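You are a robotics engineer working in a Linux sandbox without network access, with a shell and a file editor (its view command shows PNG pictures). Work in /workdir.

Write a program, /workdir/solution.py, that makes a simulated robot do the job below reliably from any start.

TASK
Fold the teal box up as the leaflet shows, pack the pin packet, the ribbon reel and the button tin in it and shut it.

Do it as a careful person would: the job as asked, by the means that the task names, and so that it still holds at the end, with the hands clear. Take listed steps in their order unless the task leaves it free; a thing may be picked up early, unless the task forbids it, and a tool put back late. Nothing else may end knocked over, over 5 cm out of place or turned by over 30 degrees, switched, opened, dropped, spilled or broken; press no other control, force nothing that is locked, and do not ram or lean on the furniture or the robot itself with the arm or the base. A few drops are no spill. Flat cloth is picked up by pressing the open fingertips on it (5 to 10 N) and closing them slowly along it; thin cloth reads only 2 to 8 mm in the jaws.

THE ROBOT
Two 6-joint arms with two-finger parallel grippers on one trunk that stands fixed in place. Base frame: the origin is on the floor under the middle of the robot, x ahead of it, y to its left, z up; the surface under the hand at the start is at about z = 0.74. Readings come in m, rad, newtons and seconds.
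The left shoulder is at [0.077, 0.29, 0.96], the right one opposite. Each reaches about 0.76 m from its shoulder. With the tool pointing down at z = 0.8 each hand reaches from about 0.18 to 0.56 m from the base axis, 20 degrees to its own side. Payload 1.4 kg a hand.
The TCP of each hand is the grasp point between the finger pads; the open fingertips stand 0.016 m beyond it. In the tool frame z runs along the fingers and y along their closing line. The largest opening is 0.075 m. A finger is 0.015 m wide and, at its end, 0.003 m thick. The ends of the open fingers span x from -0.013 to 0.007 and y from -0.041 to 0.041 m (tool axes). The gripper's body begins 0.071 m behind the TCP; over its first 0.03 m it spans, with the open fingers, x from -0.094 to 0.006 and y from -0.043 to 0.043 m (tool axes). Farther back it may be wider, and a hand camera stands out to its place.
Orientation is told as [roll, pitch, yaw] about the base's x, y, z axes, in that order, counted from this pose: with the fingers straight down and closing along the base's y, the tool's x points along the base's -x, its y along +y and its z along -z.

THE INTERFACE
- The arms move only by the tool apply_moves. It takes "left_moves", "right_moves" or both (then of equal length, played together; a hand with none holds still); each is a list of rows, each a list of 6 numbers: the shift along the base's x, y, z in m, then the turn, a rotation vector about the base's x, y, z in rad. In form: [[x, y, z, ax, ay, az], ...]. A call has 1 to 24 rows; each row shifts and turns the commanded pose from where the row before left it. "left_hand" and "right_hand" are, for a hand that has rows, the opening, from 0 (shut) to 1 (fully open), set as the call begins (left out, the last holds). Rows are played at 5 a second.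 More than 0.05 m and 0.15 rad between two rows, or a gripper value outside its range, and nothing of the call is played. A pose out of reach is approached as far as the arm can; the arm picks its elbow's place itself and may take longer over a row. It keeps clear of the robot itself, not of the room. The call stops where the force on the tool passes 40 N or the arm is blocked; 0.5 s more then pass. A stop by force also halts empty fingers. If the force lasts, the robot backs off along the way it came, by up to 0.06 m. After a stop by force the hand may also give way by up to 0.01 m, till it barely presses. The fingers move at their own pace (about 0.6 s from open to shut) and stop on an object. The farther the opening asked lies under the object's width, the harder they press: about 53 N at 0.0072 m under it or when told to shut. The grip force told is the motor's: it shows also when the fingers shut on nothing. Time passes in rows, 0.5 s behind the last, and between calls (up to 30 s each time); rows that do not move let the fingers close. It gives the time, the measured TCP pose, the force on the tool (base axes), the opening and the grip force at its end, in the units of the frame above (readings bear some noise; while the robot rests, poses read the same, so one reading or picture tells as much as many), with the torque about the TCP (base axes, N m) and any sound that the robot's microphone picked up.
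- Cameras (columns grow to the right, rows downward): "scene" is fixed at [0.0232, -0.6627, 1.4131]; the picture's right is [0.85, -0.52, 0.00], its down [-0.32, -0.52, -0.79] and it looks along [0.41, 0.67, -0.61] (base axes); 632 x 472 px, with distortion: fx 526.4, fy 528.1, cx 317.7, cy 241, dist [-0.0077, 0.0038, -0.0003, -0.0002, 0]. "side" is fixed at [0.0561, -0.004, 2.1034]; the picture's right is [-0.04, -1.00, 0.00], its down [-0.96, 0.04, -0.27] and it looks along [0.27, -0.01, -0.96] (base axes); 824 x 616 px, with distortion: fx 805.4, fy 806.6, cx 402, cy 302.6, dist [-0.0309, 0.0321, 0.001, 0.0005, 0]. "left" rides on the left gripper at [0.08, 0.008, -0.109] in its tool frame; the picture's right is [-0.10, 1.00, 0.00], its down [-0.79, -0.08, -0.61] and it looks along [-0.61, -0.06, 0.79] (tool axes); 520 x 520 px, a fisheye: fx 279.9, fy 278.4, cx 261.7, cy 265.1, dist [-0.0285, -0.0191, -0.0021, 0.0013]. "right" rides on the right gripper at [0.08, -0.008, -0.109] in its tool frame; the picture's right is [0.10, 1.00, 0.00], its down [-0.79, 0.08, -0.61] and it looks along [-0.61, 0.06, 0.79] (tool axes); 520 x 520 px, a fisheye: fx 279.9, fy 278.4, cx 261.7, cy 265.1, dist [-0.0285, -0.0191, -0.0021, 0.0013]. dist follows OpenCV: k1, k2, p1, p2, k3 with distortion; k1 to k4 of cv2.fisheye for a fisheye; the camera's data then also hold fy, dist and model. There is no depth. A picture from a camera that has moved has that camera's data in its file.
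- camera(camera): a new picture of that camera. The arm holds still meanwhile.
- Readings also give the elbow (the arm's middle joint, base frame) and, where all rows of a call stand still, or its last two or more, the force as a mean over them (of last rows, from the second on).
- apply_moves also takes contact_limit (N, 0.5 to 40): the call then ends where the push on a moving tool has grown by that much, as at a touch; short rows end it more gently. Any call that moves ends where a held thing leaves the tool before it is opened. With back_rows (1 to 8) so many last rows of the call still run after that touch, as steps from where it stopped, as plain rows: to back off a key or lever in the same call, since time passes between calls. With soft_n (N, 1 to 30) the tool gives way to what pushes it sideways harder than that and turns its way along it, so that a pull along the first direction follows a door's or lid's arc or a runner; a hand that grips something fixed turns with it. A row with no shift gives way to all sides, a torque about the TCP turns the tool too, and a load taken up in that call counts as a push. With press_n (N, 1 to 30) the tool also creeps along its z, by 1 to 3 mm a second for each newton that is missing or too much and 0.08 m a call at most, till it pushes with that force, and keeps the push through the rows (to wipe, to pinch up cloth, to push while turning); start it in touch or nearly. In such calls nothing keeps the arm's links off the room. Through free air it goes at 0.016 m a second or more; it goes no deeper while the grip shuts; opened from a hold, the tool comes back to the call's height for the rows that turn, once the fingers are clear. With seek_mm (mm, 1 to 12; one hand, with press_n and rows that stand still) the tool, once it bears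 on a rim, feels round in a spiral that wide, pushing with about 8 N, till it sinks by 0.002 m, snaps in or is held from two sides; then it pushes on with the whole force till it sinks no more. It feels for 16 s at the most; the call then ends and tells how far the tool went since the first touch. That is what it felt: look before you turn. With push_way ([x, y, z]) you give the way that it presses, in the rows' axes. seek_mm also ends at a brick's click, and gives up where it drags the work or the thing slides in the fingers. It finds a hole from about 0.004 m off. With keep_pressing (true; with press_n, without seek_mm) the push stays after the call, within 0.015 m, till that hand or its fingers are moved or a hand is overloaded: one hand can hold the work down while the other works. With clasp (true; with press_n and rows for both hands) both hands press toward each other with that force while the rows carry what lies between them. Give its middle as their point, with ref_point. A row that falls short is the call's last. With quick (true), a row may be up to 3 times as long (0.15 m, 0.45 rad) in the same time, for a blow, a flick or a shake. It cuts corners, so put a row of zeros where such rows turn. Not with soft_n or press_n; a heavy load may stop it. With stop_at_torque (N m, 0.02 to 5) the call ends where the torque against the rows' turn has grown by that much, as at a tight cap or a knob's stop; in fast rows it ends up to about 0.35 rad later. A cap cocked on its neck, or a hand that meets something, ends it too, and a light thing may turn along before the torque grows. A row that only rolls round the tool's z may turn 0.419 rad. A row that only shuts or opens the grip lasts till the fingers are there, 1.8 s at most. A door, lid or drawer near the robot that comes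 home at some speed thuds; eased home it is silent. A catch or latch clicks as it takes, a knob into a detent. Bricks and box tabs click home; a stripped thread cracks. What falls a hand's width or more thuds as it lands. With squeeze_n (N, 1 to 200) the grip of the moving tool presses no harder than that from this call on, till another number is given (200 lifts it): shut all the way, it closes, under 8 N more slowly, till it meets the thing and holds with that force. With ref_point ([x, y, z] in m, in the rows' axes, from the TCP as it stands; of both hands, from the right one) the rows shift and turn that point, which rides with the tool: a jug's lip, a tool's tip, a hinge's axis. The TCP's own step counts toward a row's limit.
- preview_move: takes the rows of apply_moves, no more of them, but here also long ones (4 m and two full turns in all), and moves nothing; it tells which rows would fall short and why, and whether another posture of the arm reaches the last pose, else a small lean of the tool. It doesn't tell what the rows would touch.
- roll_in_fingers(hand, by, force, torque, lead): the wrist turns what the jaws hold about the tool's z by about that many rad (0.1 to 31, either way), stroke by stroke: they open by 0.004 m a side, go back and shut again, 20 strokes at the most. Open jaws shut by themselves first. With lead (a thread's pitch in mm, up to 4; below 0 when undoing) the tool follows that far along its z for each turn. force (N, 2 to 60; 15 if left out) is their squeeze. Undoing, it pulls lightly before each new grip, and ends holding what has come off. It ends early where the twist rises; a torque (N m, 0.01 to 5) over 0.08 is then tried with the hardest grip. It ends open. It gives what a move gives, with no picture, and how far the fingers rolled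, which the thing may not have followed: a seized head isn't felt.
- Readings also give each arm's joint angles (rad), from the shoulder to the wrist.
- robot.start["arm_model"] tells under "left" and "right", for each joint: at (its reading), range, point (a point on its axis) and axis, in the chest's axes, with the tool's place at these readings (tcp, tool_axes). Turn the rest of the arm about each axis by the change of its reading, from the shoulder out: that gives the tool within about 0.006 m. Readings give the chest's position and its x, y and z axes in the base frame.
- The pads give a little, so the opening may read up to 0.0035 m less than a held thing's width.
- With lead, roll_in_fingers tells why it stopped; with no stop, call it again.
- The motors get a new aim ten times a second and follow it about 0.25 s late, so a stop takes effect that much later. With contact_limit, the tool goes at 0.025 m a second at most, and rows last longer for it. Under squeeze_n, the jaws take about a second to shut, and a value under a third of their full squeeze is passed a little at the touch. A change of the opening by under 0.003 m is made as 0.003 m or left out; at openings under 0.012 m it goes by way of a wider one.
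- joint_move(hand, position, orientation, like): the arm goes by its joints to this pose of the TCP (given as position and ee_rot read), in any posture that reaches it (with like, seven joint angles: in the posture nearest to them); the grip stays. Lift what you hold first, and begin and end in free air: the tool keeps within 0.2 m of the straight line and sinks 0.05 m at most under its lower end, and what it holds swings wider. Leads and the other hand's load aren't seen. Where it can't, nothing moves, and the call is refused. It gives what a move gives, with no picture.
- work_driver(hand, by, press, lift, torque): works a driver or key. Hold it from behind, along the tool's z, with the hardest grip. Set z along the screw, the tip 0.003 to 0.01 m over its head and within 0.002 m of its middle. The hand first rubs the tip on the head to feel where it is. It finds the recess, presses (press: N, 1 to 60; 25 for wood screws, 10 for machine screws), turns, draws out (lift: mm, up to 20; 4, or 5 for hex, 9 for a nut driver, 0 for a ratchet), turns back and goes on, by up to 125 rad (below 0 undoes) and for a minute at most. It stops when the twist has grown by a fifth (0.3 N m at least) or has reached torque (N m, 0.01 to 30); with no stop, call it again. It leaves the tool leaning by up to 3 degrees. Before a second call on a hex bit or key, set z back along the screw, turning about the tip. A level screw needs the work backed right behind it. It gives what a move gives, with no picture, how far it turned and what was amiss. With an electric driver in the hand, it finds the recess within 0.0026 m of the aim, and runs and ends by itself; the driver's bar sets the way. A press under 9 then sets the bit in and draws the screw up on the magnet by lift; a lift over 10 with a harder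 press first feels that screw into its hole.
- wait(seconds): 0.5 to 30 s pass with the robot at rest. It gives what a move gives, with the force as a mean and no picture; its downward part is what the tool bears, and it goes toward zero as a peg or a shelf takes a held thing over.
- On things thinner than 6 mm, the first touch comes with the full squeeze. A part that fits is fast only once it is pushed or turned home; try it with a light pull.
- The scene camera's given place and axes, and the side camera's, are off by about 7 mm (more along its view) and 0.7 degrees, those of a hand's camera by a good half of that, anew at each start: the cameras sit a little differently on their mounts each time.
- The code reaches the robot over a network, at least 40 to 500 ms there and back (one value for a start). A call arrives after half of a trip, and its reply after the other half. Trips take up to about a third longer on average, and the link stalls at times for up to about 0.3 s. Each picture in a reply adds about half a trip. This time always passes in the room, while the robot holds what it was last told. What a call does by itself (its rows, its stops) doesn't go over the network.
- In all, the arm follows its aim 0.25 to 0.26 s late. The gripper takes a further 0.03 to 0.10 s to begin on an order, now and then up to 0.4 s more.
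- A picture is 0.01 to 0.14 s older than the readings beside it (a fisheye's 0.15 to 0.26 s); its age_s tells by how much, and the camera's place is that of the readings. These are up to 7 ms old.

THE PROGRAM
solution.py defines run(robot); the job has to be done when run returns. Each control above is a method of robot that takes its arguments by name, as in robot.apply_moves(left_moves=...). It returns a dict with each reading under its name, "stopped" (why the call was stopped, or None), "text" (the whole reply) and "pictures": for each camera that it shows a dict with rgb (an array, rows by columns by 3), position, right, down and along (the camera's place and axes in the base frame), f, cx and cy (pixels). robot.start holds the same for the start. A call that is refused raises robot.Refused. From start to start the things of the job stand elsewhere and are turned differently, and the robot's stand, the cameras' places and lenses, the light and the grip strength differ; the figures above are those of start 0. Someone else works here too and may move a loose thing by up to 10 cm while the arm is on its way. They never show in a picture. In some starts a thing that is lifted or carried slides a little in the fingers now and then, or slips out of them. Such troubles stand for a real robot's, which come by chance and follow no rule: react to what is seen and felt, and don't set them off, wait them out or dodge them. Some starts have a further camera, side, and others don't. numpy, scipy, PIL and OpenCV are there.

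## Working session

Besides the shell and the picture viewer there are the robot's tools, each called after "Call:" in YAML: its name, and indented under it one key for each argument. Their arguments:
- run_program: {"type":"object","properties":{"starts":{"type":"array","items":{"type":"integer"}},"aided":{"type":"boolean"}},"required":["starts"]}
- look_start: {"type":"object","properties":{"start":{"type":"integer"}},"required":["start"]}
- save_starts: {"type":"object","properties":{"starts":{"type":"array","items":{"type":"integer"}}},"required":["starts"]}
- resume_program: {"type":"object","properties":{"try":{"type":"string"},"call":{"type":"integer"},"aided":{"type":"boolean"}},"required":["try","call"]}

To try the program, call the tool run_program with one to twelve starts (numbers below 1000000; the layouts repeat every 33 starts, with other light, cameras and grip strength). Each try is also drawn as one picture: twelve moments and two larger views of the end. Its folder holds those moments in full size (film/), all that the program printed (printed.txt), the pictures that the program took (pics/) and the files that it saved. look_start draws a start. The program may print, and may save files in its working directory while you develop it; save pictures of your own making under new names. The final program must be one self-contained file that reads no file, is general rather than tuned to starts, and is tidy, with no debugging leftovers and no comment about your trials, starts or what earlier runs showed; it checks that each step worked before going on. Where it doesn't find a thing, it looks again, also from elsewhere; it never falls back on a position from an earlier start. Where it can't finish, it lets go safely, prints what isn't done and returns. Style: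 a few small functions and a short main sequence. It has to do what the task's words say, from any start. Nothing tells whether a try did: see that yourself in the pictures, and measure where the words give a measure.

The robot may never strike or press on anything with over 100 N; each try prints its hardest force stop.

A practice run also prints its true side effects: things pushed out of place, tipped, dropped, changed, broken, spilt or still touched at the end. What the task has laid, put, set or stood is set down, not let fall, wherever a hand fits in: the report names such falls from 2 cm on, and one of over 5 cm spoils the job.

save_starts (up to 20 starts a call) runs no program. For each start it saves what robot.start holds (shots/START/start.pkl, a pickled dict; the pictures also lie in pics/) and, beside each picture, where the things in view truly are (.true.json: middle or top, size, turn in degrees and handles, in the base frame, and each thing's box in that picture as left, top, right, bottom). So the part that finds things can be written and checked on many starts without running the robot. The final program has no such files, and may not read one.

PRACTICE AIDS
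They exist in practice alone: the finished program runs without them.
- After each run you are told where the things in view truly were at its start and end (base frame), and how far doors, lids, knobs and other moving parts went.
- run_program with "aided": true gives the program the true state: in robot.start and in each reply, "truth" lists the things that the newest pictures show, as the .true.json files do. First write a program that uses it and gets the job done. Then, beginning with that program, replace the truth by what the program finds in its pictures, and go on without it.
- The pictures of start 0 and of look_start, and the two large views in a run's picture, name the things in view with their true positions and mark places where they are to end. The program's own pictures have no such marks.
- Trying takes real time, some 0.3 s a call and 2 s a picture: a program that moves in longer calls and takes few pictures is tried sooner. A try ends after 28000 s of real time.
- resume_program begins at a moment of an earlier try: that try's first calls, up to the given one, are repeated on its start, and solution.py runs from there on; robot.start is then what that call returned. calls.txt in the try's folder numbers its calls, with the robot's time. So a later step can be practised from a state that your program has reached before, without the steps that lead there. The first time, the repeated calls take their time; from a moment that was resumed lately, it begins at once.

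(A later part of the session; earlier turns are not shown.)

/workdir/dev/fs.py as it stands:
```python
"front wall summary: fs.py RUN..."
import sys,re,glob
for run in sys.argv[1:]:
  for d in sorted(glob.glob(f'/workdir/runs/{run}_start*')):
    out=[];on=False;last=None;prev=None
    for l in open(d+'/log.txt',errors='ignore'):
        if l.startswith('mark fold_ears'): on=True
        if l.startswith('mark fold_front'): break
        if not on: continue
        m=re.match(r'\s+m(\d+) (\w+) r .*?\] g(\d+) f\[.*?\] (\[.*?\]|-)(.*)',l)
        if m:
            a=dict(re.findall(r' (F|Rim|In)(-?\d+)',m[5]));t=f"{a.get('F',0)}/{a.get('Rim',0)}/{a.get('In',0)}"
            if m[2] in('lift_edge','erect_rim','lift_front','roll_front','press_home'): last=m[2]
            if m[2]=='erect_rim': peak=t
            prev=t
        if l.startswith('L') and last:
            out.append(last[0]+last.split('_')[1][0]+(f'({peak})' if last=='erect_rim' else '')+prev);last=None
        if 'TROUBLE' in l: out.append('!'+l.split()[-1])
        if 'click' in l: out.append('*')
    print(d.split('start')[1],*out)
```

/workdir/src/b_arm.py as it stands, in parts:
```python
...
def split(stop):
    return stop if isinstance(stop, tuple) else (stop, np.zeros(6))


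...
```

```bash
cd /workdir; python3 dev/fs.py 097 | cut -c1-230; cat > dev/ws.py <<'EOF'
"wipes: ws.py RUN..."
import sys,re,glob
for run in sys.argv[1:]:
  for d in sorted(glob.glob(f'/workdir/runs/{run}_start*')):
    seq=[];pin=None
    for l in open(d+'/log.txt',errors='ignore'):
        if l.startswith('mark fold_front'): break
        m=re.match(r'\s+m(\d+) (roll_front|wipe_home) r tip\[(.*?)\] off\[(.*?)\] g(\d+) f\[(.*?)\] (\[.*?\]|-)(.*)',l)
        if m:
            a=dict(re.findall(r' (F|Rim|In)(-?\d+)',m[8]));y=re.search(r' y(-[\d.]+)',l)
            s=f"z{float(m[3].split()[2]):.0f}g{m[5]}r{a.get('Rim')}f{float(m[6].split()[2]):.0f}y{-float(y[1]) if y else 0:.1f}"
            if int(m[5])<22: seq.append(s)
            F=int(a.get('F',0))
        if 'click' in l: seq.append('*')
        if l.startswith('L') and seq and seq!=['*']: print(d.split('start')[1],'OK' if F>80 else 'no',*seq)
        if l.startswith('L'): seq=[]
EOF
python3 dev/ws.py 097
```

```text
139 le0/0/14 le0/0/28 le0/2/36 er(0/71/63)0/38/39 lf14/47/33 lf25/47/33 lf40/47/33 * rf89/80/99
143 le0/0/13 le0/2/26 le0/2/34 er(0/75/52)0/41/37 lf14/47/33 lf28/48/33 lf39/48/33 rf52/48/65 * rf89/79/100
145 le0/3/13 le0/4/27 er(0/35/95)0/17/54 lf15/18/54 lf27/18/54 rf52/32/71 rf52/34/72 rf52/34/72 rf52/34/72 rf52/34/72 rf52/34/72 rf52/34/72 rf52/34/72 rf52/34/72 !in rf52/34/72 rf52/34/73 rf52/34/73 rf52/34/73 rf52/34/73 rf52/34/7
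146 le0/0/15 le0/0/24 le0/3/29 er(0/81/45)0/46/35 lf18/46/34 lf26/46/34 lf39/47/34 rf90/73/106 * ph89/84/94
147 le0/0/16 le0/0/27 le0/2/35 er(0/77/51)0/43/38 lf19/45/37 lf28/45/37 lf39/45/37 rf90/77/102 * ph89/81/98
151 le0/0/17 le0/2/30 er(0/75/52)0/42/36 lf17/48/30 lf26/48/30 lf40/48/30 * rf89/79/100
168 le0/0/16 le0/2/29 er(0/71/55)0/39/35 lf14/48/29 lf22/48/29 lf40/48/29 * rf89/80/99
171 le0/0/16 le0/2/29 er(0/67/56)0/37/35 !one lf13/49/29 lf21/49/29 lf30/49/29 rf42/28/64 rf52/36/71 rf52/36/72 rf52/36/72 rf52/36/72 rf52/36/72 rf52/36/72 !in rf52/36/72 rf52/36/72 rf90/71/108 * ph89/81/98
182 le0/4/15 le0/5/30 er(0/85/45)0/48/35 lf19/48/33 lf30/48/33 lf40/48/33 * rf89/79/99
229 le0/3/12 le0/4/23 er(0/92/39)0/52/34 lf19/52/29 lf38/52/29 * rf89/80/99
237 le0/0/17 le0/0/28 le0/2/32 er(0/79/52)0/44/37 lf20/46/31 lf39/46/31 * rf89/80/99
238 le0/0/15 le0/2/28 er(0/76/53)0/43/36 lf15/49/31 lf25/49/31 lf40/49/31 rf52/49/64 * rf89/80/99
139 OK z22g9r70f12y70.3 z24g8r70f-1y70.4 z23g9r70f10y70.3 z21g9r80f17y70.3 * z12g10r81f10y70.4 z13g10r81f6y70.4
143 no z24g9r69f14y70.3 z28g9r70f-0y70.3 z26g9r70f7y70.3 z23g9r70f19y70.4 z23g9r70f19y70.3 z25g9r70f13y70.4 z26g9r70f6y70.4 z26g9r70f7y70.4 z23g9r70f21y70.3 z25g9r70f8y70.3
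143 OK z24g8r67f13y70.3 z27g8r67f-1y70.4 z25g9r67f7y70.4 z22g9r74f17y70.3 * z13g10r80f10y70.4 z14g9r80f8y70.4
145 no z27g9r49f12y66.5 z28g8r55f-1y69.8 z26g8r57f14y70.1 z26g8r58f21y70.3 z26g8r58f18y70.3 z26g8r58f14y70.3 z27g8r58f6y70.3 z27g8r58f10y70.3 z25g8r58f23y70.3 z28g8r58f2y70.3
145 no z22g8r56f9y70.2 z24g8r57f-1y70.3 z22g9r59f13y70.2 z21g9r60f19y70.3 z14g9r60f12y70.3 z12g9r60f13y70.3 z9g9r61f9y70.3 z2g9r60f13y70.2 z1g9r60f20y70.3 z3g9r60f5y70.3
145 no z24g8r57f9y70.2 z25g8r57f-1y70.2 z23g9r59f11y70.1 z23g9r60f17y70.2 z16g9r60f12y70.3 z15g9r60f12y70.3 z13g9r61f10y70.3 z5g9r60f10y70.3 z3g9r61f18y70.3 z4g9r61f4y70.3
145 no z23g8r57f8y70.2 z25g8r57f-1y70.3 z23g9r58f8y70.0 z22g9r60f17y70.3 z16g9r60f12y70.3 z15g9r60f12y70.3 z12g9r60f9y70.3 z2g9r60f10y70.3 z1g9r61f18y70.3 z3g9r61f4y70.3
145 no z26g8r56f10y69.7 z28g8r56f-2y69.9 z26g8r56f10y70.1 z26g8r57f17y70.1 z26g8r57f17y70.2 z26g8r57f14y70.2 z27g8r57f6y70.2 z26g8r57f11y70.2 z25g8r58f22y70.2 z28g8r58f1y70.2
145 no z25g8r56f10y70.1 z27g8r57f-0y70.1 z25g8r57f12y70.2 z25g8r57f18y70.2 z25g8r58f18y70.3 z25g8r58f12y70.3 z26g8r58f6y70.2 z26g8r58f9y70.3 z24g8r58f22y70.3 z27g8r58f2y70.3
145 no z26g8r56f8y69.9 z27g8r56f-1y70.0 z26g8r57f14y70.1 z25g8r57f18y70.2 z25g8r57f17y70.2 z26g8r57f13y70.2 z26g8r58f7y70.2 z26g8r58f8y70.2 z25g8r58f23y70.3 z27g8r58f0y70.3
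145 no z23g8r56f9y70.2 z24g8r57f-1y70.3 z23g9r59f12y70.2 z22g9r60f19y70.3 z15g9r60f12y70.3 z13g9r61f12y70.3 z10g9r60f9y70.3 z3g9r60f11y70.3 z1g9r61f18y70.3 z3g9r61f4y70.3
145 no z22g8r57f8y70.2 z23g8r57f-2y70.3 z21g9r59f13y70.2 z21g9r60f18y70.3 z13g9r60f12y70.2 z12g9r61f11y70.3 z9g9r60f10y70.3 z2g9r60f11y70.3 z1g9r60f18y70.3 z3g9r60f5y70.3
145 no z22g8r57f11y70.2 z24g8r57f-1y70.3 z22g9r58f7y69.9 z22g9r60f18y70.2 z16g9r60f12y70.3 z14g9r61f12y70.3 z12g9r61f10y70.3 z4g9r60f10y70.3 z2g9r61f18y70.3 z3g9r61f5y70.3
145 no z24g8r56f11y70.1 z26g8r57f-0y70.3 z24g9r58f6y69.7 z22g9r60f18y70.2 z16g9r60f12y70.2 z13g9r60f13y70.3 z11g9r60f9y70.3 z3g9r60f12y70.2 z1g9r61f17y70.3 z3g9r61f6y70.3
145 no z24g8r57f12y70.1 z26g8r57f-1y70.3 z24g9r58f6y69.8 z23g9r60f18y70.2 z16g9r60f13y70.3 z13g9r60f13y70.3 z10g9r60f10y70.3 z2g9r60f10y70.3 z1g9r61f18y70.3 z3g9r61f6y70.3
145 no z23g8r56f9y70.1 z25g8r57f-2y70.3 z23g9r58f6y69.9 z22g9r60f17y70.2 z16g9r60f12y70.2 z14g9r60f12y70.3 z11g9r60f9y70.3 z3g9r60f11y70.3 z1g9r60f19y70.3 z3g9r60f4y70.3
145 no z26g8r56f11y70.0 z28g8r56f-2y70.1 z26g8r57f10y70.1 z25g8r57f18y70.2 z26g8r57f18y70.2 z26g8r58f13y70.2 z27g8r58f8y70.3 z26g8r58f8y70.2 z25g8r58f22y70.3 z27g8r58f2y70.3
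145 no z23g8r57f11y70.3 z25g8r57f-1y70.3 z23g9r59f9y70.1 z22g9r60f17y70.2 z16g9r60f12y70.3 z14g9r60f13y70.3 z11g9r60f10y70.3 z4g9r60f11y70.3 z2g9r61f17y70.3 z3g9r61f6y70.3
145 no z24g8r56f12y70.1 z27g8r57f-1y70.2 z25g8r57f5y70.2 z24g8r58f18y70.3 z24g8r58f20y70.3 z24g8r58f15y70.3 z25g8r58f8y70.3 z25g8r58f8y70.3 z23g8r60f23y70.3 z24g8r60f6y70.3
145 no z27g8r55f12y69.3 z29g8r56f-1y69.8 z27g8r56f9y70.0 z26g8r57f20y70.1 z26g8r57f18y70.0 z27g8r57f16y70.1 z28g8r57f8y70.0 z27g8r57f9y70.1 z26g8r57f24y70.2 z28g8r57f1y70.2
145 no z25g8r56f11y70.1 z27g8r57f-0y70.1 z26g9r58f7y69.7 z24g9r60f16y70.2 z19g9r60f12y70.3 z18g9r60f11y70.3 z18g9r60f12y70.3 z14g9r61f13y70.3 z2g9r60f16y70.3 z3g9r60f5y70.3
145 no z23g8r57f10y70.1 z25g8r57f-2y70.3 z24g8r57f11y70.3 z23g9r60f20y70.2 z17g9r60f13y70.3 z14g9r60f13y70.3 z12g9r61f11y70.3 z3g9r60f10y70.3 z1g9r61f18y70.3 z3g9r61f2y70.3
145 no z25g8r56f11y70.1 z27g8r57f-1y70.2 z25g8r57f6y70.3 z24g8r57f17y70.2 z24g8r58f18y70.3 z24g8r58f13y70.3 z25g8r58f8y70.2 z25g8r58f9y70.3 z24g8r58f22y70.3 z26g8r59f1y70.2
145 no z24g8r56f11y70.1 z25g8r57f-0y70.2 z24g8r57f10y70.2 z23g9r59f18y70.1 z16g9r60f11y70.3 z13g9r60f12y70.3 z11g9r61f9y70.3 z2g9r60f11y70.3 z1g9r60f20y70.3 z3g9r61f7y70.3
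145 no z24g8r56f10y70.1 z25g8r57f-0y70.2 z23g9r59f10y70.0 z23g9r60f18y70.2 z17g9r60f12y70.3 z15g9r60f13y70.3 z13g9r61f10y70.3 z5g9r60f11y70.3 z2g9r61f18y70.3 z3g9r61f4y70.3
145 no z23g8r57f10y70.1 z25g8r57f-0y70.3 z23g9r58f9y69.8 z22g9r60f18y70.2 z16g9r60f12y70.3 z14g9r60f12y70.3 z14g9r61f12y70.3 z9g9r61f14y70.3 z1g9r60f18y70.2 z3g9r60f4y70.2
146 OK z20g9r72f7y70.5 z22g9r72f-1y70.4 z20g9r72f7y70.4 z19g9r72f18y70.4 z19g9r72f18y70.4 z19g9r72f15y70.4 z21g9r72f9y70.4 z20g9r72f9y70.4 z18g9r73f21y70.4 z21g9r73f7y70.4
147 OK z27g9r68f14y70.4 z29g9r68f-2y70.3 z27g9r68f6y70.3 z26g9r69f18y70.4 z22g9r74f12y70.3 z21g9r74f13y70.4 z19g9r76f9y70.3 z11g9r77f10y70.4 z2g9r78f16y70.3 z4g9r78f4y70.3
151 OK z23g8r68f10y70.4 z25g8r68f-2y70.4 z23g9r68f10y70.3 * z21g9r80f17y70.4 z22g9r80f7y70.4
168 OK z28g11r70f16y64.8 z29g8r69f-1y70.3 z28g9r69f16y70.3 * z26g9r80f17y70.4 z27g9r80f3y70.4
171 no z26g8r60f11y70.3 z27g8r60f-1y70.2 z26g8r60f17y70.3 z26g8r60f20y70.3 z26g8r60f16y70.2 z26g8r60f9y70.3 z27g8r60f7y70.3 z27g8r60f9y70.3 z26g8r60f22y70.2 z27g8r60f0y70.3
171 no z24g8r58f12y70.3 z25g8r58f-0y70.3 z24g8r59f17y70.3 z24g8r59f21y70.3 z24g8r59f16y70.3 z24g8r59f11y70.3 z25g8r59f7y70.3 z24g8r59f13y70.3 z23g8r59f24y70.3 z25g8r59f0y70.3
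171 no z27g8r58f12y70.1 z28g8r58f-1y70.2 z26g8r58f19y70.3 z26g8r59f21y70.3 z26g8r59f18y70.3 z27g8r59f12y70.3 z27g8r59f7y70.3 z27g8r59f10y70.3 z26g8r59f23y70.3 z28g8r59f-1y70.3
171 no z24g8r58f10y70.3 z26g8r58f-2y70.3 z24g8r58f15y70.3 z24g8r59f19y70.3 z24g8r59f18y70.3 z24g8r59f13y70.3 z25g8r59f6y70.3 z25g8r59f9y70.3 z24g8r59f24y70.3 z25g8r59f-1y70.3
171 no z24g8r59f10y70.3 z25g8r59f-0y70.3 z24g8r59f17y70.3 z24g8r60f20y70.2 z24g8r60f17y70.2 z24g8r60f13y70.2 z24g8r60f7y70.2 z24g8r60f12y70.3 z23g8r60f24y70.3 z25g8r60f-0y70.3
171 no z25g8r59f10y70.3 z26g8r59f-2y70.3 z25g8r59f17y70.3 z25g8r59f20y70.3 z25g8r60f18y70.3 z25g8r60f12y70.3 z25g8r60f6y70.3 z25g8r60f14y70.3 z24g8r60f24y70.3 z26g8r60f-1y70.3
171 no z25g8r59f10y70.3 z26g8r59f-2y70.3 z24g8r59f16y70.3 z24g8r59f20y70.3 z24g8r59f17y70.3 z25g8r59f12y70.3 z25g8r59f7y70.3 z25g8r59f12y70.3 z24g8r59f24y70.3 z26g8r59f-1y70.3
171 no z24g8r58f10y70.3 z26g8r58f-1y70.3 z24g9r60f15y70.3 z23g9r64f18y70.3 z17g9r67f11y70.3 z16g9r67f12y70.3 z13g9r68f9y70.4 z5g9r68f9y70.4 z2g9r69f18y70.3 z3g9r69f6y70.3
171 OK z24g9r73f10y70.3 z25g9r73f-1y70.3 z23g9r73f18y70.3 z23g9r73f19y70.3 z13g9r73f9y70.4 z9g9r72f10y70.4 z7g9r72f10y70.4 z2g9r72f12y70.4 z2g9r72f20y70.4 z2g9r72f6y70.4
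182 OK z24g13r76f9y61.4 z26g8r71f-2y70.4 z24g9r71f6y70.3 * z22g9r80f17y70.4 z23g9r80f9y70.4
229 OK z18g8r72f9y70.4 z19g8r72f5y70.4 * z16g9r80f16y70.4 z18g9r80f9y70.4
237 OK z27g9r69f11y70.4 z28g9r69f-1y70.4 z27g9r69f15y70.3 z25g9r79f18y70.3 * z17g9r81f10y70.4 z17g9r81f6y70.4
238 no z25g9r69f13y70.3 z27g9r70f-2y70.4 z26g9r70f8y70.3 z25g9r70f19y70.4 z25g9r70f19y70.4 z25g9r70f14y70.3 z26g9r70f6y70.3 z26g9r70f8y70.3 z25g9r70f23y70.4 z27g9r70f-0y70.4
238 OK z22g8r70f11y70.4 z24g8r70f-1y70.4 z23g9r70f6y70.3 z21g9r76f16y70.4 * z13g10r81f9y70.4 z13g10r81f6y70.4
```

```bash
cd /workdir; ls src old; diff -r old/src_091 src; wc -l src/*.py
```

```text
old:
clamp041.py
click040.py
close_ok.py
dev2
e_see_073.py
h_fold_074.py
lib.py
solution_080.py
solution_091.py
src
src2
src_079
src_084
src_087
src_090
src_091
wings045.py

src:
a_base.py
b_arm.py
c_cam.py
d_box.py
e_see.py
f_goods.py
g_job.py
h_fold.py
i_lid.py
j_main.py
diff -r old/src_091/a_base.py src/a_base.py
6a7
> from functools import partial
diff -r old/src_091/b_arm.py src/b_arm.py
238c238
<         if self.reply["stopped"]:
---
>         if self.reply["stopped"] or "now the measured one" in self.reply["text"]:
266a267,269
>         if stop := re.search(r"stopped \((left|right) hand\)[^;]*", self.reply["text"]):
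>             self.take_stop(stop[1])
>             raise Trouble(f"a wait was cut short: {stop[0]}")
272c275
<         if arm.adrift:
---
>         if arm.adrift or distance(arm.where(), target) > 20:
diff -r old/src_091/h_fold.py src/h_fold.py
236c236
<     """Close the fingers till the outer one has come to rest against the edge of a low panel."""
---
>     """Close the fingers till the outer one rests against the edge of a low panel; an inner wall may rise before it."""
247c247,249
<         raise Trouble("the outer finger has missed the edge")
---
>         if clamp.name != "rim" or clamp.angle < 12:
>             raise Trouble("the outer finger has missed the edge")
>         clamp.angle = 60
333c335
<     job.unsure = ROLLED if name in ROLLED else [name]
---
>     job.unsure = ROLLED[ROLLED.index(name):] if name in ROLLED else [name]
443,446c445,462
< def roll_front(job):
<     """Roll the front wall over the ears, pinch both walls, and wipe the inner one down till its tabs click home."""
<     def at(height, gap, inward=0.0, down=0.0, inner=-68.5):
<         return astride(job.box, flip, (inner - gap, height), 0, gap, inward, down)[0]
---
> def pinching(box, flip, height, gap, inward=0.0, down=0.0, inner=-68.5):
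>     """An upright hand astride the rolled wall, with its inner fingertip at a y of the box."""
>     return astride(box, flip, (inner - gap, height), 0, gap, inward, down)[0]
> 
> 
> def wipe_home(job, flip):
>     """Drag the pinched inner wall down while the grip eases, so that its tabs pass over their slots and click home."""
>     def here(down):
>         height = carry(job.arms["right"].where(), TIP)[2] - TABLE
>         return pinching(job.box, flip, max(8, height - down / 7), 10, 0, down)
> 
>     clicks = job.clicks
>     for squeeze, down in ((50, 0), (14, 14), (10, 14), (7, 12), (5, 10), (3, 8), (7, 12), (12, 18)):
>         job.move("right", here(down), gap=0, squeeze_n=squeeze, speed=8, rest=3)
>         if job.clicks > clicks:
>             break
>     job.move("right", here(0), speed=25)
> 
447a464,465
> def roll_front(job):
>     """Roll the front wall over the ears, pinch both walls, and wipe the inner one down."""
452c470
<     job.unsure, clicks = ROLLED, job.clicks
---
>     job.unsure, clicks, at = ROLLED, job.clicks, partial(pinching, job.box, flip)
460,463c478
<         job.move("right", at(19, 10, -10, 5), speed=12)
<         job.move("right", at(19, 19, -11, 5), gap=19, rest=1)
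<         if job.clicks == clicks:
<             job.move("right", at(17, 19, -11, 14), speed=8, rest=1)
---
>         wipe_home(job, flip)
  104 src/a_base.py
  295 src/b_arm.py
   78 src/c_cam.py
   96 src/d_box.py
  212 src/e_see.py
   60 src/f_goods.py
  194 src/g_job.py
  519 src/h_fold.py
  303 src/i_lid.py
   30 src/j_main.py
 1891 total
```

```bash
cd /workdir; cat src/h_fold.py
```

```text
# ---------------------------------------------------------------- moving and holding the box

# Stations: the box's place, the spot by which the left hand holds it down there, and how far that hand leans.
FOLDING, PACKING = ((380, -350, -17), (10, 276, 3), 45), ((400, -165, -180), (0, -10, 3), 45)
CLOSING = (PACKING[0], (3, -25, CARD + TALL), 51)
TURNING = np.array([435.0, -295.0, 0])      # where its middle is while it is turned round


def survey(job):
    """Find the box and the goods, and learn the arms' errors on the way."""
    job.lookout("left", 0)
    job.find_box("right")
    job.lookout("right", 1)
    job.look("right")
    job.park("right")
    find_goods(job)
    job.park("left")


def find_goods(job):
    arm, scores = job.arms["left"], dict.fromkeys(SIZES, 0.6)
    for index in range(len(LOOKOUTS["left"])):
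        job.lookout("left", index)
        job.look("left")
        for name in SIZES:
            score, place = see_thing(name, job.picture, arm.where() @ arm.mount, np.array([470, 100, TABLE + 16]), 300)
            if score > scores[name]:
                scores[name] = score
                job.found(name, place)
        if index and len(job.goods) == len(SIZES):
            job.tray = np.array([place[:2, 3] for place in job.goods.values()])
            return
    raise Trouble("not all the goods are to be seen")


def clear_of_tray(job, place):
    """A place for the box, swung round the right arm's base till it keeps off the tray."""
    base = job.arms["right"].base
    for angle in range(0, -16, -1):
        box = job.box.moved(np.r_[carry(about(base, spin(Z, angle)), np.r_[place[:2], 0])[:2], place[2] + angle])
        if np.linalg.norm(outline_points(box)[:, None, :2] - job.tray, axis=-1).min() > 110:
            break
    return box


def way_to(box, goal):
    """Boxes along the way to a goal; a wide turn is made where there is room for it."""
    ends = [np.r_[carry(end.frame(), MIDDLE)[:2], end.place[2]] for end in (box, goal)]
    if abs(ends[1][2] - ends[0][2]) > 30:
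        spot = np.array([TURNING[0], min(TURNING[1], ends[1][1])])
        ends[1:1] = [np.r_[spot, ends[0][2] + share * (ends[1][2] - ends[0][2])] for share in (0.15, 0.8)]
    marks = [mark for a, b in zip(ends, ends[1:])
             for mark in np.linspace(a, b, 2 + int(np.abs((b - a) / [20, 20, 7]).max()))[1:]]
    return [box] + [centred(box, mark, mark[2]) for mark in marks]


def wall_grip(box, name, along, flip, lean):
    """The hand that pinches a wall from above, leaning along it."""
    if name == "front":
        return box.frame() @ hand_at(np.array([along, -73.2, 22]), spin(Y, lean) @ -Z, Y * flip)
    wall = box.bent({name: np.clip(box.angles[name], 80, 96)}).panels()[name]
    return wall @ hand_at(np.array([along, 22, 0]), spin(Z, lean) @ -Y, Z * flip)


def dragging_way(job, boxes, grip):
    """The hand's poses at some boxes, as far as it can follow them."""
    tools = (wall_grip(box, *grip) for box in boxes)
    return list(takewhile(lambda tool: job.room("right", [tool, raised(tool, 50)]) > 0.04, tools))


def dragging_grip(job, box, goal):
    """The grip that brings a box farthest toward a goal, and the share of the way that it does."""
    boxes, best = way_to(box, goal), (None, 0)
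    walls = [name for name in ("front", *SIDES) if box.angles[name] > (38 if name in SIDES else 80)]
    for lean, along, name, flip in product((0, -20, 20), (0, -25, 25), walls, (1, -1)):
        share = (len(dragging_way(job, boxes, (name, along, flip, lean))) - 1) / (len(boxes) - 1)
        if share > best[1]:
            best = (name, along, flip, lean), share
        if share == 1:
            break
    return best


def drag(job, goal):
    """Take the box by a wall and bring it as far toward a goal as that grip allows."""
    grip, share = dragging_grip(job, job.box, goal)
    if not share:
        raise Trouble("the box is out of reach")
    job.hover("right", raised(wall_grip(job.box, *grip), 50), gap=OPEN)
    boxes = way_to(job.box, goal)
    tools = dragging_way(job, boxes, grip) or [wall_grip(job.box, *grip)]
    out = 14 + 43 * cos(job.box.angles[grip[0]])      # how far beyond its crease a finger gets past the wall
    aside = pose(max(0, out - OPEN / 2) * job.box.hinge(grip[0])[:3, 1]) @ tools[0]
    job.move("right", raised(aside, 40), aside, gap=max(45, 2 * out), speed=12)
    job.move("right", tools[0], gap=45, speed=4)
    if not 1 < job.grip("right", 0) < 14:
        raise Trouble("the wall is not between the fingers")
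    job.move("right", *[raised(tool, 3) for tool in tools], tools[-1], speed=25, rest=1)
    job.box = boxes[len(tools) - 1]
    job.grip("right", 45)
    job.move("right", raised(tools[-1], 55), gap=OPEN, rest=1, free=True)


def bring(job, place):
    goal = clear_of_tray(job, place)
    if distance(job.box.frame(), goal.frame()) > 18:
        job.park("left")
    if not job.repeat(lambda: drag(job, goal), lambda: distance(job.box.frame(), goal.frame()) < 18, 6):
        raise Trouble("the box could not be brought into reach")


def hold_down(job, spot, slant):
    """Press the left hand's two fingertips on a spot, given in the box's frame, and leave them there."""
    arm, corner = job.arms["left"], np.array([6, 0, 16.0])
    goods = np.array([np.r_[thing[:3, 3] - 25 * Z, 45] for thing in job.goods.values()])

    def tool(lean, twist):
        point = carry(job.box.frame(), spot)
        return leaning(point, arm.base - point, lean, corner, twist)

    def step():
        square = (heading(job.box.frame()[:3, 1]) - heading(arm.base - carry(job.box.frame(), spot)) + 90) % 180 - 90
        options = [(lean, np.clip(square, -most, most)) for lean in (slant, slant - 4, slant - 8)
                   for most in (50, 40, 30, 20, 10, 0)]
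        option = job.choose("left", [option for option in options if arm.room([tool(*option)], goods) > 0] or options,
                            lambda *option: [tool(*option), raised(tool(*option), 65)])
        job.hover("left", raised(tool(*option), 65), gap=OPEN)
        force = 11.5 * arm.bending(*pushing(tool(*option), -13 * Z, corner))[1]
        job.move("left", tool(*option), pushing(tool(*option), -force * Z, corner), speed=12, rest=1)
        if carry(arm.where(), corner)[2] > TABLE + spot[2] + 9:
            raise Trouble("the left hand has met something")
        job.seen_from = "left"

    job.park("right")
    if not job.repeat(step, lambda: arm.load.any() and job.seen_from == "left", 4, "left"):
        raise Trouble("the box could not be held down")


def steady(job):
    """See to it that the box is at its station and held down there."""
    if job.station:
        (place, spot, lean), arm = job.station, job.arms["left"]
        off = np.linalg.norm((carry(arm.where(), TIP) - carry(job.box.frame(), spot))[:2])
        strayed = distance(job.box.frame(), clear_of_tray(job, place).frame()) > (18 if job.cramped else 48)
        job.cramped = False
        if strayed or not arm.load.any():
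            bring(job, place)
        if strayed or not arm.load.any() or off > 16:
            hold_down(job, spot, lean)


# ---------------------------------------------------------------- creasing

ROLL = 31.0


class Clamp:
    """The right hand astride a crease: one finger pins the card inside it, the other one lifts the panel."""

    def __init__(self, box, name, along, flip):
        self.name, self.line, self.flip = name, box.hinge(name) @ pose(along * X), flip
        self.width, self.angle = free_edge(box, name)
        self.edge = self.width * cos(self.angle)
        self.inside = min({"rim": 34, "front": 36}.get(name, 50), 68 - self.edge)

    def at(self, gap, roll, height=0.0, down=0.0, outer=0.0, inward=0.0):
        """Roll lifts the outer finger. The hand presses down and inward (N); the outer fingertip takes outer of it."""
        rotation = spin(X, roll) @ np.c_[np.cross(Y * self.flip, -Z), Y * self.flip, -Z]
        pin = TIP - self.flip * (gap + 2.7) / 2 * Y
        tool = self.line @ pose(np.array([0, -self.inside - 1.35, height + CARD / 2]) - rotation @ pin, rotation)
        return pushing(tool, -down * Z - inward * self.line[:3, 1], pin, -self.line[:3, 0] * outer * gap * cos(roll))

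    def floor(self):
        return self.inside + {"rim": 22, "front": 34}.get(self.name, 4)

    def route(self):
        return [self.at(OPEN, -2, 60), self.at(OPEN, -2), self.at(50, ROLL, down=27)]

    def follow(self, arm):
        """Go on from where the pin finger has got to."""
        pin = carry(inverse(self.line) @ arm.where(), TIP - self.flip * (arm.gap + 2.7) / 2 * Y)
        shift = pin[1] + self.inside + 1.35
        self.line = self.line @ pose(shift * Y)
        return shift


def free_edge(box, name):
    """How far from its crease, and at what angle, the edge lies by which a panel is lifted."""
    frames = box.panels()
    points = ([carry(frames["inner"], (0, 39.9, 0)), carry(frames["inner"], (0, 0, -2))] if name in ROLLED
              else [carry(frames[name], (0, OUTLINES[name][:, 1].max(), 0))])
    _, out, up = max(carry(inverse(box.hinge(name)), points), key=lambda point: point[1])
    return np.hypot(out, up), heading((out, up))


def lifting_way(width, inside, angle, limit):
    """Rows of (panel's angle, roll, gap) in which the outer pad keeps its hold on the rising edge."""
    above_tip, way = max(0, width * sin(angle) - 1), []
    for now in np.arange(angle, limit):
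        edge = np.array([inside + width * cos(now) + 1.35 * sin(now), width * sin(now) - 1.35 * cos(now) - 1.35])
        roll = heading(edge) - np.degrees(np.arcsin(min(1, above_tip / np.linalg.norm(edge))))
        if roll > ROLL or now > 86 + roll:
            break
        row = np.array([now, roll, np.sqrt(max(edge @ edge - above_tip ** 2, 1))])
        if len(way) > 1 and np.abs((row - way[-2])[1:] / [4, 2.2]).max() < 1:
            way.pop()
        way.append(row)
    return way


def clamp_options(name):
    if name in ROLLED:
        return [(-16 * flip, flip) for flip in (1, -1)]
    middle = {"left wing": 10, "right wing": -10}.get(name, 0)
    return [(middle + shift, flip) for shift in ((0, -20, 20, -40, 40) if name in SIDES else (0, -15, 15))
            for flip in (1, -1)]


def level(job, clamp):
    """Stand both fingertips down and take from the readings what the arm's error is there."""
    arm, line = job.arms["right"], clamp.line
    for _ in range(3):
        job.move("right", clamp.at(OPEN, -2, down=16, outer=8), speed=12, rest=1)
        tool = inverse(line) @ arm.where()
        tip, skew = carry(tool, TIP), -2.06 - np.degrees(np.arcsin(tool[2, 1] * clamp.flip))
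        if abs(skew) > 8 or abs(tip[2]) > 9:
            raise Trouble("the fingertips have not come down as they should")
        arm.error = arm.solve(line @ pose(-tip[2] * Z) @ about(tip, spin(X, skew)) @ tool)[0] - arm.joints
        if abs(skew) < 1.5 and abs(tip[2]) < 3:
            return


def catch_edge(job, clamp):
    """Close the fingers till the outer one rests against the edge of a low panel; an inner wall may rise before it."""
    arm = job.arms["right"]
    job.move("right", clamp.at(OPEN, -2, down=19, outer=2.5, inward=2), speed=12)
    clamp.follow(arm)
    for attempt in range(5):
        gap = arm.gap
        job.move("right", clamp.at(gap - 3, -2, down=27 if attempt else 19, outer=2.5, inward=6 if attempt else 3),
                 gap=30, squeeze_n=17 if attempt else 11, speed=14)
        if abs(clamp.follow(arm) + arm.gap - gap) < 2 and attempt:
            break
    if arm.gap < clamp.edge + 8:
        if clamp.name != "rim" or clamp.angle < 12:
            raise Trouble("the outer finger has missed the edge")
        clamp.angle = 60


def close_in(job, clamp):
    """Stand astride a crease and close the fingers as far as the panel lets them."""
    low = clamp.angle < 25 and clamp.name != "front"
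    if low or clamp.name == "rim":
        level(job, clamp)
    if low:
        catch_edge(job, clamp)
    else:
        job.move("right", clamp.at(OPEN, -2, down=21, outer=2.5, inward=2), speed=12)
        job.move("right", clamp.at(60, -2, down=24, inward=4), gap=clamp.floor(), squeeze_n=14, speed=6, rest=3)
        clamp.follow(job.arms["right"])


def roll_up(job, clamp, way, floor, squeeze=17):
    """Go through rows of (roll, gap, lifting force) while the fingers close to floor, and tell the last roll."""
    job.play("right", [clamp.at(gap, roll, down=27, outer=-lift, inward=5) for roll, gap, lift in way],
             floor, rest=1, squeeze_n=squeeze)
    return way[-1][0]


def lift_edge(job, clamp, peak, hold):
    """Roll the hand so that the panel rises, and tell the angle that it reaches and the hand's roll."""
    arm = job.arms["right"]
    if clamp.angle < 25 or arm.gap > 58:
        way = lifting_way(clamp.width, arm.gap - clamp.edge, clamp.angle, peak)
        rows = [(roll, gap, 6 * cos(now) * min(1, (now - clamp.angle) / 25)) for now, roll, gap in way]
        reached, roll = way[-1][0], roll_up(job, clamp, rows, way[-1][2] - 3)
    else:
        roll = ROLL if peak > 90 else 5
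        reached = 90 + roll_up(job, clamp, np.linspace((0, arm.gap, 0), (roll, arm.gap, -3), 8), clamp.inside * cos(roll) - 1)
    if peak > 90 + ROLL and clamp.angle > 25 and clamp.inside > 41 and arm.gap < clamp.inside + 8:
        press_over(job, clamp, peak, hold)
        reached = peak
    rest = max(clamp.angle, 0.66 * reached - 12)
    return {"inner": 1.1 * rest} if clamp.name == "rim" else {clamp.name: rest}, roll


def erect_rim(job, clamp):
    """Press the outer finger flat on the inner wall and lift it by its root, so that the crease below it gives."""
    arm, shut = job.arms["right"], clamp.inside + 8
    roll_up(job, clamp, np.linspace((0, arm.gap, 0), (0, shut, 2), 5), shut - 5)
    clamp.follow(arm)
    roll_up(job, clamp, np.linspace((2, arm.gap, 6), (7, arm.gap, 14), 4), shut - 12, 30)
    roll_up(job, clamp, np.linspace((7, arm.gap, 14), (14, shut - 6, 14), 5), shut - 12, 30)
    roll_up(job, clamp, np.linspace((14, arm.gap, 12), (ROLL, shut - 12, 0), 7), shut - 16, 20)
    job.wait(4)
    return {"rim": 42, "inner": 38}, ROLL


def crease_rim(job, clamp):
    return lift_edge(job, clamp, 170, 0) if clamp.angle < 25 else erect_rim(job, clamp)


def lift_front(job, clamp):
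    """Bring the front wall up by the curl at its top."""
    arm, front = job.arms["right"], job.box.angles["front"]
    roll = np.interp(front, [0, 30], [ROLL, 18])
    floor = (clamp.inside + 10) * cos(roll) + 47 * sin(roll)
    roll_up(job, clamp, np.linspace((0, arm.gap, 0), (roll, floor, 2), 8), floor - 2)
    job.wait(2)
    return {"front": front + 12}, roll


def press_over(job, clamp, peak, hold):
    """With the outer fingertip, press a panel that is past upright further over, and keep it there a while."""
    lever = clamp.inside * sin(ROLL) + 1
    tips = [np.array([clamp.inside + lever * cos(now) + 1.35 * sin(now), lever * sin(now) - 1.35 * cos(now) - 1.35])
            for now in np.linspace(90 + ROLL, peak, 4)]
    job.move("right", *[clamp.at(np.linalg.norm(tip), heading(tip), down=26, outer=outer, inward=7)
                        for tip, outer in zip(tips, (3, 7, 9, 9))],
             gap=np.linalg.norm(tips[-1]), squeeze_n=14, speed=8, rest=2)
    job.wait(hold)
    clamp.follow(job.arms["right"])
    job.move("right", clamp.at(job.arms["right"].gap, ROLL, down=14), speed=25)


def stroke(job, name, bend, *how):
    """Stand astride a crease, bend its panel on as far as one grip takes it, and let go."""
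    steady(job)
    arm = job.arms["right"]
    option = job.choose("right", clamp_options(name), lambda *option: Clamp(job.box, name, *option).route())
    job.hover("right", Clamp(job.box, name, *option).route()[0][0], gap=OPEN)
    clamp = Clamp(job.box, name, *option)
    job.unsure = ROLLED[ROLLED.index(name):] if name in ROLLED else [name]
    aside = pose(max(0, clamp.inside + clamp.edge - 59) * clamp.line[:3, 1])
    job.move("right", aside @ clamp.at(OPEN, -2, 55)[0], aside @ clamp.at(OPEN, -2, 12)[0], clamp.at(OPEN, -2, 12),
             speed=20, gap=OPEN, rest=1, free=True)
    job.settle("right", 3.5)
    job.move("right", clamp.at(OPEN, -2, -1), speed=7)
    close_in(job, clamp)
    expected, roll = bend(job, clamp, *how)
    job.box = job.box.bent(expected)
    clamp.follow(arm)
    job.move("right", clamp.at(0.7 * arm.gap + 0.3 * OPEN, 0.9 * roll, down=12), clamp.at(OPEN, 0.6 * roll, down=10),
             clamp.at(OPEN, 5, down=6), clamp.at(OPEN, 5), gap=OPEN, squeeze_n=200, speed=25)
    job.move("right", clamp.at(OPEN, -2, 60), speed=20, rest=1, free=True)


def crease_up(job, name, enough, peak=154, hold=12):
    """Crease a panel, stroke by stroke, till it stands by itself at enough degrees."""
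    job.repeat(lambda: stroke(job, name, lift_edge, peak, hold), lambda: job.box.angles[name] >= enough, 7)
    if job.box.angles[name] < enough - 10:
        raise Trouble(f"the {name} does not stay folded")


def fold_sides(job):
    """Raise one side where the blank lies, take the blank by it to the right hand, and raise the other."""
    def ease(name):
        routes = [Clamp(job.box, name, *option).route() for option in clamp_options(name)]
        lift = max(10 * min(job.room("right", route), 0.05) + job.arms["right"].bending(*route[-1])[1] for route in routes)
        return lift + min(0.6, 3 * dragging_grip(job, job.box.bent({name: 60}), clear_of_tray(job, FOLDING[0]))[1])

    first, second = sorted(SIDES, key=ease, reverse=True)
    job.station = None
    crease_up(job, first, 55)
    job.station = FOLDING
    crease_up(job, second, 81)
    crease_up(job, first, 81)


# ---------------------------------------------------------------- ears and front wall

def ear_grip(box, name, angle, flip, lean, twist=0.0):
    """The hand that pinches an ear from above, leaning toward its root, and twists it inward with twist (N mm)."""
    ear = box.bent({PANELS[name][0]: 89, name: angle}).panels()[name]
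    down = -np.sign(ear[2, 0]) * X
    tool = ear @ hand_at(3 * down + 42 * Y, cos(lean) * down + sin(lean) * Y, Z * flip)
    return pushing(tool, np.zeros(3), torque=twist * ear[:3, 0])


def bend_ear(job, name):
    def arc(first, last, grip, twist=0.0):
        return [ear_grip(job.box, name, angle, *grip, twist) for angle in np.linspace(first, last, 9)]

    steady(job)
    start = max(job.box.angles[name], 14)
    top, *grip = job.choose("right", [(top, flip, lean) for top in (155, 150, 145, 135) for lean in (0, -12, 12)
                                      for flip in (1, -1)], lambda top, *grip: arc(start, top, grip))
    job.hover("right", raised(ear_grip(job.box, name, start, *grip)[0], 55), gap=OPEN)
    tool, job.unsure = ear_grip(job.box, name, start, *grip)[0], [name]
    job.move("right", raised(tool, 40), tool, speed=12)
    if not 1 < job.grip("right", 0) < 5:
        raise Trouble("the ear is not between the fingers")
    job.move("right", *arc(start, top, grip, 230), speed=25, rest=1)
    job.wait(12 if "front" in name else 5)
    job.move("right", *arc(top, 0.59 * top, grip, 20), speed=25)
    job.box = job.box.bent({name: 0.58 * top})
    job.grip("right", 25)
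    job.move("right", raised(job.arms["right"].goal(), 35))
    job.move("right", raised(job.arms["right"].goal(), 22), gap=OPEN, rest=1, free=True)


def fold_ears(job):
    for name, enough in (("right back ear", 76), ("left back ear", 76), ("right front ear", 84), ("left front ear", 84)):
        if not job.repeat(lambda: bend_ear(job, name), lambda: job.box.angles[name] >= enough, 3):
            if job.box.angles[name] < enough - 10:
                raise Trouble(f"the {name} does not stay folded")


def astride(box, flip, tip, lean, gap, inward=0.0, down=0.0):
    """A hand astride the front wall, with its outer fingertip at (y, z) of the box and leaning out to the front."""
    rotation, frame, outer = spin(X, lean), box.frame(), TIP - flip * gap / 2 * Y
    tool = frame @ hand_at(np.r_[0.0, tip], rotation @ -Z, rotation @ Y * flip, outer)
    return pushing(tool, inward * frame[:3, 1] - down * Z), gap


def curl_of(box):
    return box.angles["rim"] + box.angles["inner"]


def rolling_way(box, flip):
    """The outer finger pushes the front wall upright; the inner one goes round the inner wall and folds it down."""
    def point(name, local, **angles):
        return carry(Box(np.zeros(3), box.angles).bent(angles).panels()[name], local)[1:] - (0, TABLE)

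    def push(front, force, off=0.0):
        y, z = min(point("inner", (0, 0, -2), front=front), point("front", (0, 43, -CARD / 2), front=front), key=lambda p: p[0])
        return astride(box, flip, (y - off, np.clip(z - 11, 12, 36)), 0, OPEN, force, min(force, 2.5))

    def fold(curl, height, inward, down):
        rim = np.interp(curl, [first, 180], [box.angles["rim"], 80])
        tip = np.array([-75.5, height])
        span = point("inner", (0, 28, -CARD / 2), front=92, rim=rim, inner=curl - rim) - tip
        return astride(box, flip, tip, heading(span), np.linalg.norm(span), inward, down)

    front, first = box.angles["front"], min(curl_of(box), 140)
    way = [push(front, 0, off=8)]
    way += [push(front + share * (92 - front), 1.5 + 1.5 * share) for share in (0.3, 0.6, 0.85, 1)]
    way += [astride(box, flip, (-75.5, 36), lean, gap, 4, 2.5) for lean, gap in ((45, OPEN), (48, 62), (46, 50))]
    return way + [fold(*row) for row in [(first, 36, 2.5, 2.5), (100, 36, 1.5, 4), (115, 32, 1.5, 5.5), (130, 27, 2, 6), (150, 23, 2.5, 6)]
                  if row[0] >= first]


def pinching(box, flip, height, gap, inward=0.0, down=0.0, inner=-68.5):
    """An upright hand astride the rolled wall, with its inner fingertip at a y of the box."""
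    return astride(box, flip, (inner - gap, height), 0, gap, inward, down)[0]


def wipe_home(job, flip):
    """Drag the pinched inner wall down while the grip eases, so that its tabs pass over their slots and click home."""
    def here(down):
        height = carry(job.arms["right"].where(), TIP)[2] - TABLE
        return pinching(job.box, flip, max(8, height - down / 7), 10, 0, down)

    clicks = job.clicks
    for squeeze, down in ((50, 0), (14, 14), (10, 14), (7, 12), (5, 10), (3, 8), (7, 12), (12, 18)):
        job.move("right", here(down), gap=0, squeeze_n=squeeze, speed=8, rest=3)
        if job.clicks > clicks:
            break
    job.move("right", here(0), speed=25)


def roll_front(job):
    """Roll the front wall over the ears, pinch both walls, and wipe the inner one down."""
    steady(job)
    flip, = job.choose("right", [(1,), (-1,)], lambda flip: [stop for stop, _ in rolling_way(job.box, flip)])
    job.hover("right", raised(rolling_way(job.box, flip)[0][0][0], 70), gap=OPEN, over=85)
    ((start, _), _), *way = rolling_way(job.box, flip)
    job.unsure, clicks, at = ROLLED, job.clicks, partial(pinching, job.box, flip)
    job.move("right", raised(start, 65), raised(start, 30), squeeze_n=25, rest=1, free=True)
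    job.settle("right")
    job.move("right", start, speed=10)
    job.box = job.box.bent({"front": 50, "rim": 38, "inner": 55})
    job.insist("right", way, most=9, slack=9)
    job.move("right", at(19, 10, 3, 5), gap=0, squeeze_n=50, speed=4, rest=3)
    if job.clicks == clicks and job.arms["right"].gap < 15:
        wipe_home(job, flip)
    if job.arms["right"].gap < 22:
        job.box = job.box.bent(LOCKED)
    job.move("right", at(20, 30, inner=-58), gap=30, squeeze_n=200, speed=25)
    job.move("right", at(22, OPEN, inner=-28), gap=OPEN)
    job.move("right", at(95, OPEN, inner=-28), rest=1, free=True)


def press_home(job, force):
    """Press on the top of the rolled wall, over its tabs."""
    def tool(flip):
        return job.box.frame() @ hand_at(np.array([0, -71, 47.0]), -Z, X * flip)

    steady(job)
    flip, = job.choose("right", [(1,), (-1,)], lambda flip: [tool(flip), raised(tool(flip), 45)])
    job.hover("right", raised(tool(flip), 45), gap=OPEN)
    job.move("right", raised(tool(flip), 10), rest=1, free=True)
    job.settle("right")
    job.move("right", tool(flip), pushing(tool(flip), -force * Z), speed=9, rest=3)
    job.move("right", tool(flip), raised(tool(flip), 45), rest=1)


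def fold_front(job):
    """Crease the inner wall, the wall's top and the front wall till a finger can push it, and roll it in."""
    def step():
        nonlocal lifts
        if job.box.angles["front"] < 8 and curl_of(job.box) < 68:
            stroke(job, "rim", crease_rim)
        elif job.box.angles["front"] < (37 if lifts < 3 else 29):
            stroke(job, "front", lift_front)
            lifts += 1
        else:
            lifts = min(lifts, 2)
            roll_front(job)

    lifts = 0
    if not job.repeat(step, lambda: job.box.angles["front"] > 80, 14):
        raise Trouble("the front wall does not stay rolled in")
    for force in (18, 26, 30):
        job.repeat(lambda: press_home(job, force), lambda: job.clicks, 1)
    if job.box.angles["front"] < 80:
        raise Trouble("the front wall's tabs do not catch")
```

```bash
cd /workdir; python3 dev/fs.py 097 2>&1 | cut -c1-420; ls runs | tail -30
```

```text
139 le0/0/14 le0/0/28 le0/2/36 er(0/71/63)0/38/39 lf14/47/33 lf25/47/33 lf40/47/33 * rf89/80/99
143 le0/0/13 le0/2/26 le0/2/34 er(0/75/52)0/41/37 lf14/47/33 lf28/48/33 lf39/48/33 rf52/48/65 * rf89/79/100
145 le0/3/13 le0/4/27 er(0/35/95)0/17/54 lf15/18/54 lf27/18/54 rf52/32/71 rf52/34/72 rf52/34/72 rf52/34/72 rf52/34/72 rf52/34/72 rf52/34/72 rf52/34/72 rf52/34/72 !in rf52/34/72 rf52/34/73 rf52/34/73 rf52/34/73 rf52/34/73 rf52/34/73 rf52/34/73 rf52/34/73 rf52/34/73 rf52/34/73 rf52/34/73 rf52/34/73 rf52/34/73 rf52/34/73 !in
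146 le0/0/15 le0/0/24 le0/3/29 er(0/81/45)0/46/35 lf18/46/34 lf26/46/34 lf39/47/34 rf90/73/106 * ph89/84/94
147 le0/0/16 le0/0/27 le0/2/35 er(0/77/51)0/43/38 lf19/45/37 lf28/45/37 lf39/45/37 rf90/77/102 * ph89/81/98
151 le0/0/17 le0/2/30 er(0/75/52)0/42/36 lf17/48/30 lf26/48/30 lf40/48/30 * rf89/79/100
168 le0/0/16 le0/2/29 er(0/71/55)0/39/35 lf14/48/29 lf22/48/29 lf40/48/29 * rf89/80/99
171 le0/0/16 le0/2/29 er(0/67/56)0/37/35 !one lf13/49/29 lf21/49/29 lf30/49/29 rf42/28/64 rf52/36/71 rf52/36/72 rf52/36/72 rf52/36/72 rf52/36/72 rf52/36/72 !in rf52/36/72 rf52/36/72 rf90/71/108 * ph89/81/98
182 le0/4/15 le0/5/30 er(0/85/45)0/48/35 lf19/48/33 lf30/48/33 lf40/48/33 * rf89/79/99
229 le0/3/12 le0/4/23 er(0/92/39)0/52/34 lf19/52/29 lf38/52/29 * rf89/80/99
237 le0/0/17 le0/0/28 le0/2/32 er(0/79/52)0/44/37 lf20/46/31 lf39/46/31 * rf89/80/99
238 le0/0/15 le0/2/28 er(0/76/53)0/43/36 lf15/49/31 lf25/49/31 lf40/49/31 rf52/49/64 * rf89/80/99
091_start231
091_start232
091_start233
091_start234
091_start235
091_start236
092_start227
092_start229
092_start237
092_start238
092_start239
092_start240
092_start241
092_start242
093_start168
094_start168
095_start229
096_start229
097_start139
097_start143
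097_start145
097_start146
097_start147
097_start151
097_start168
097_start171
097_start182
097_start229
097_start237
097_start238
```

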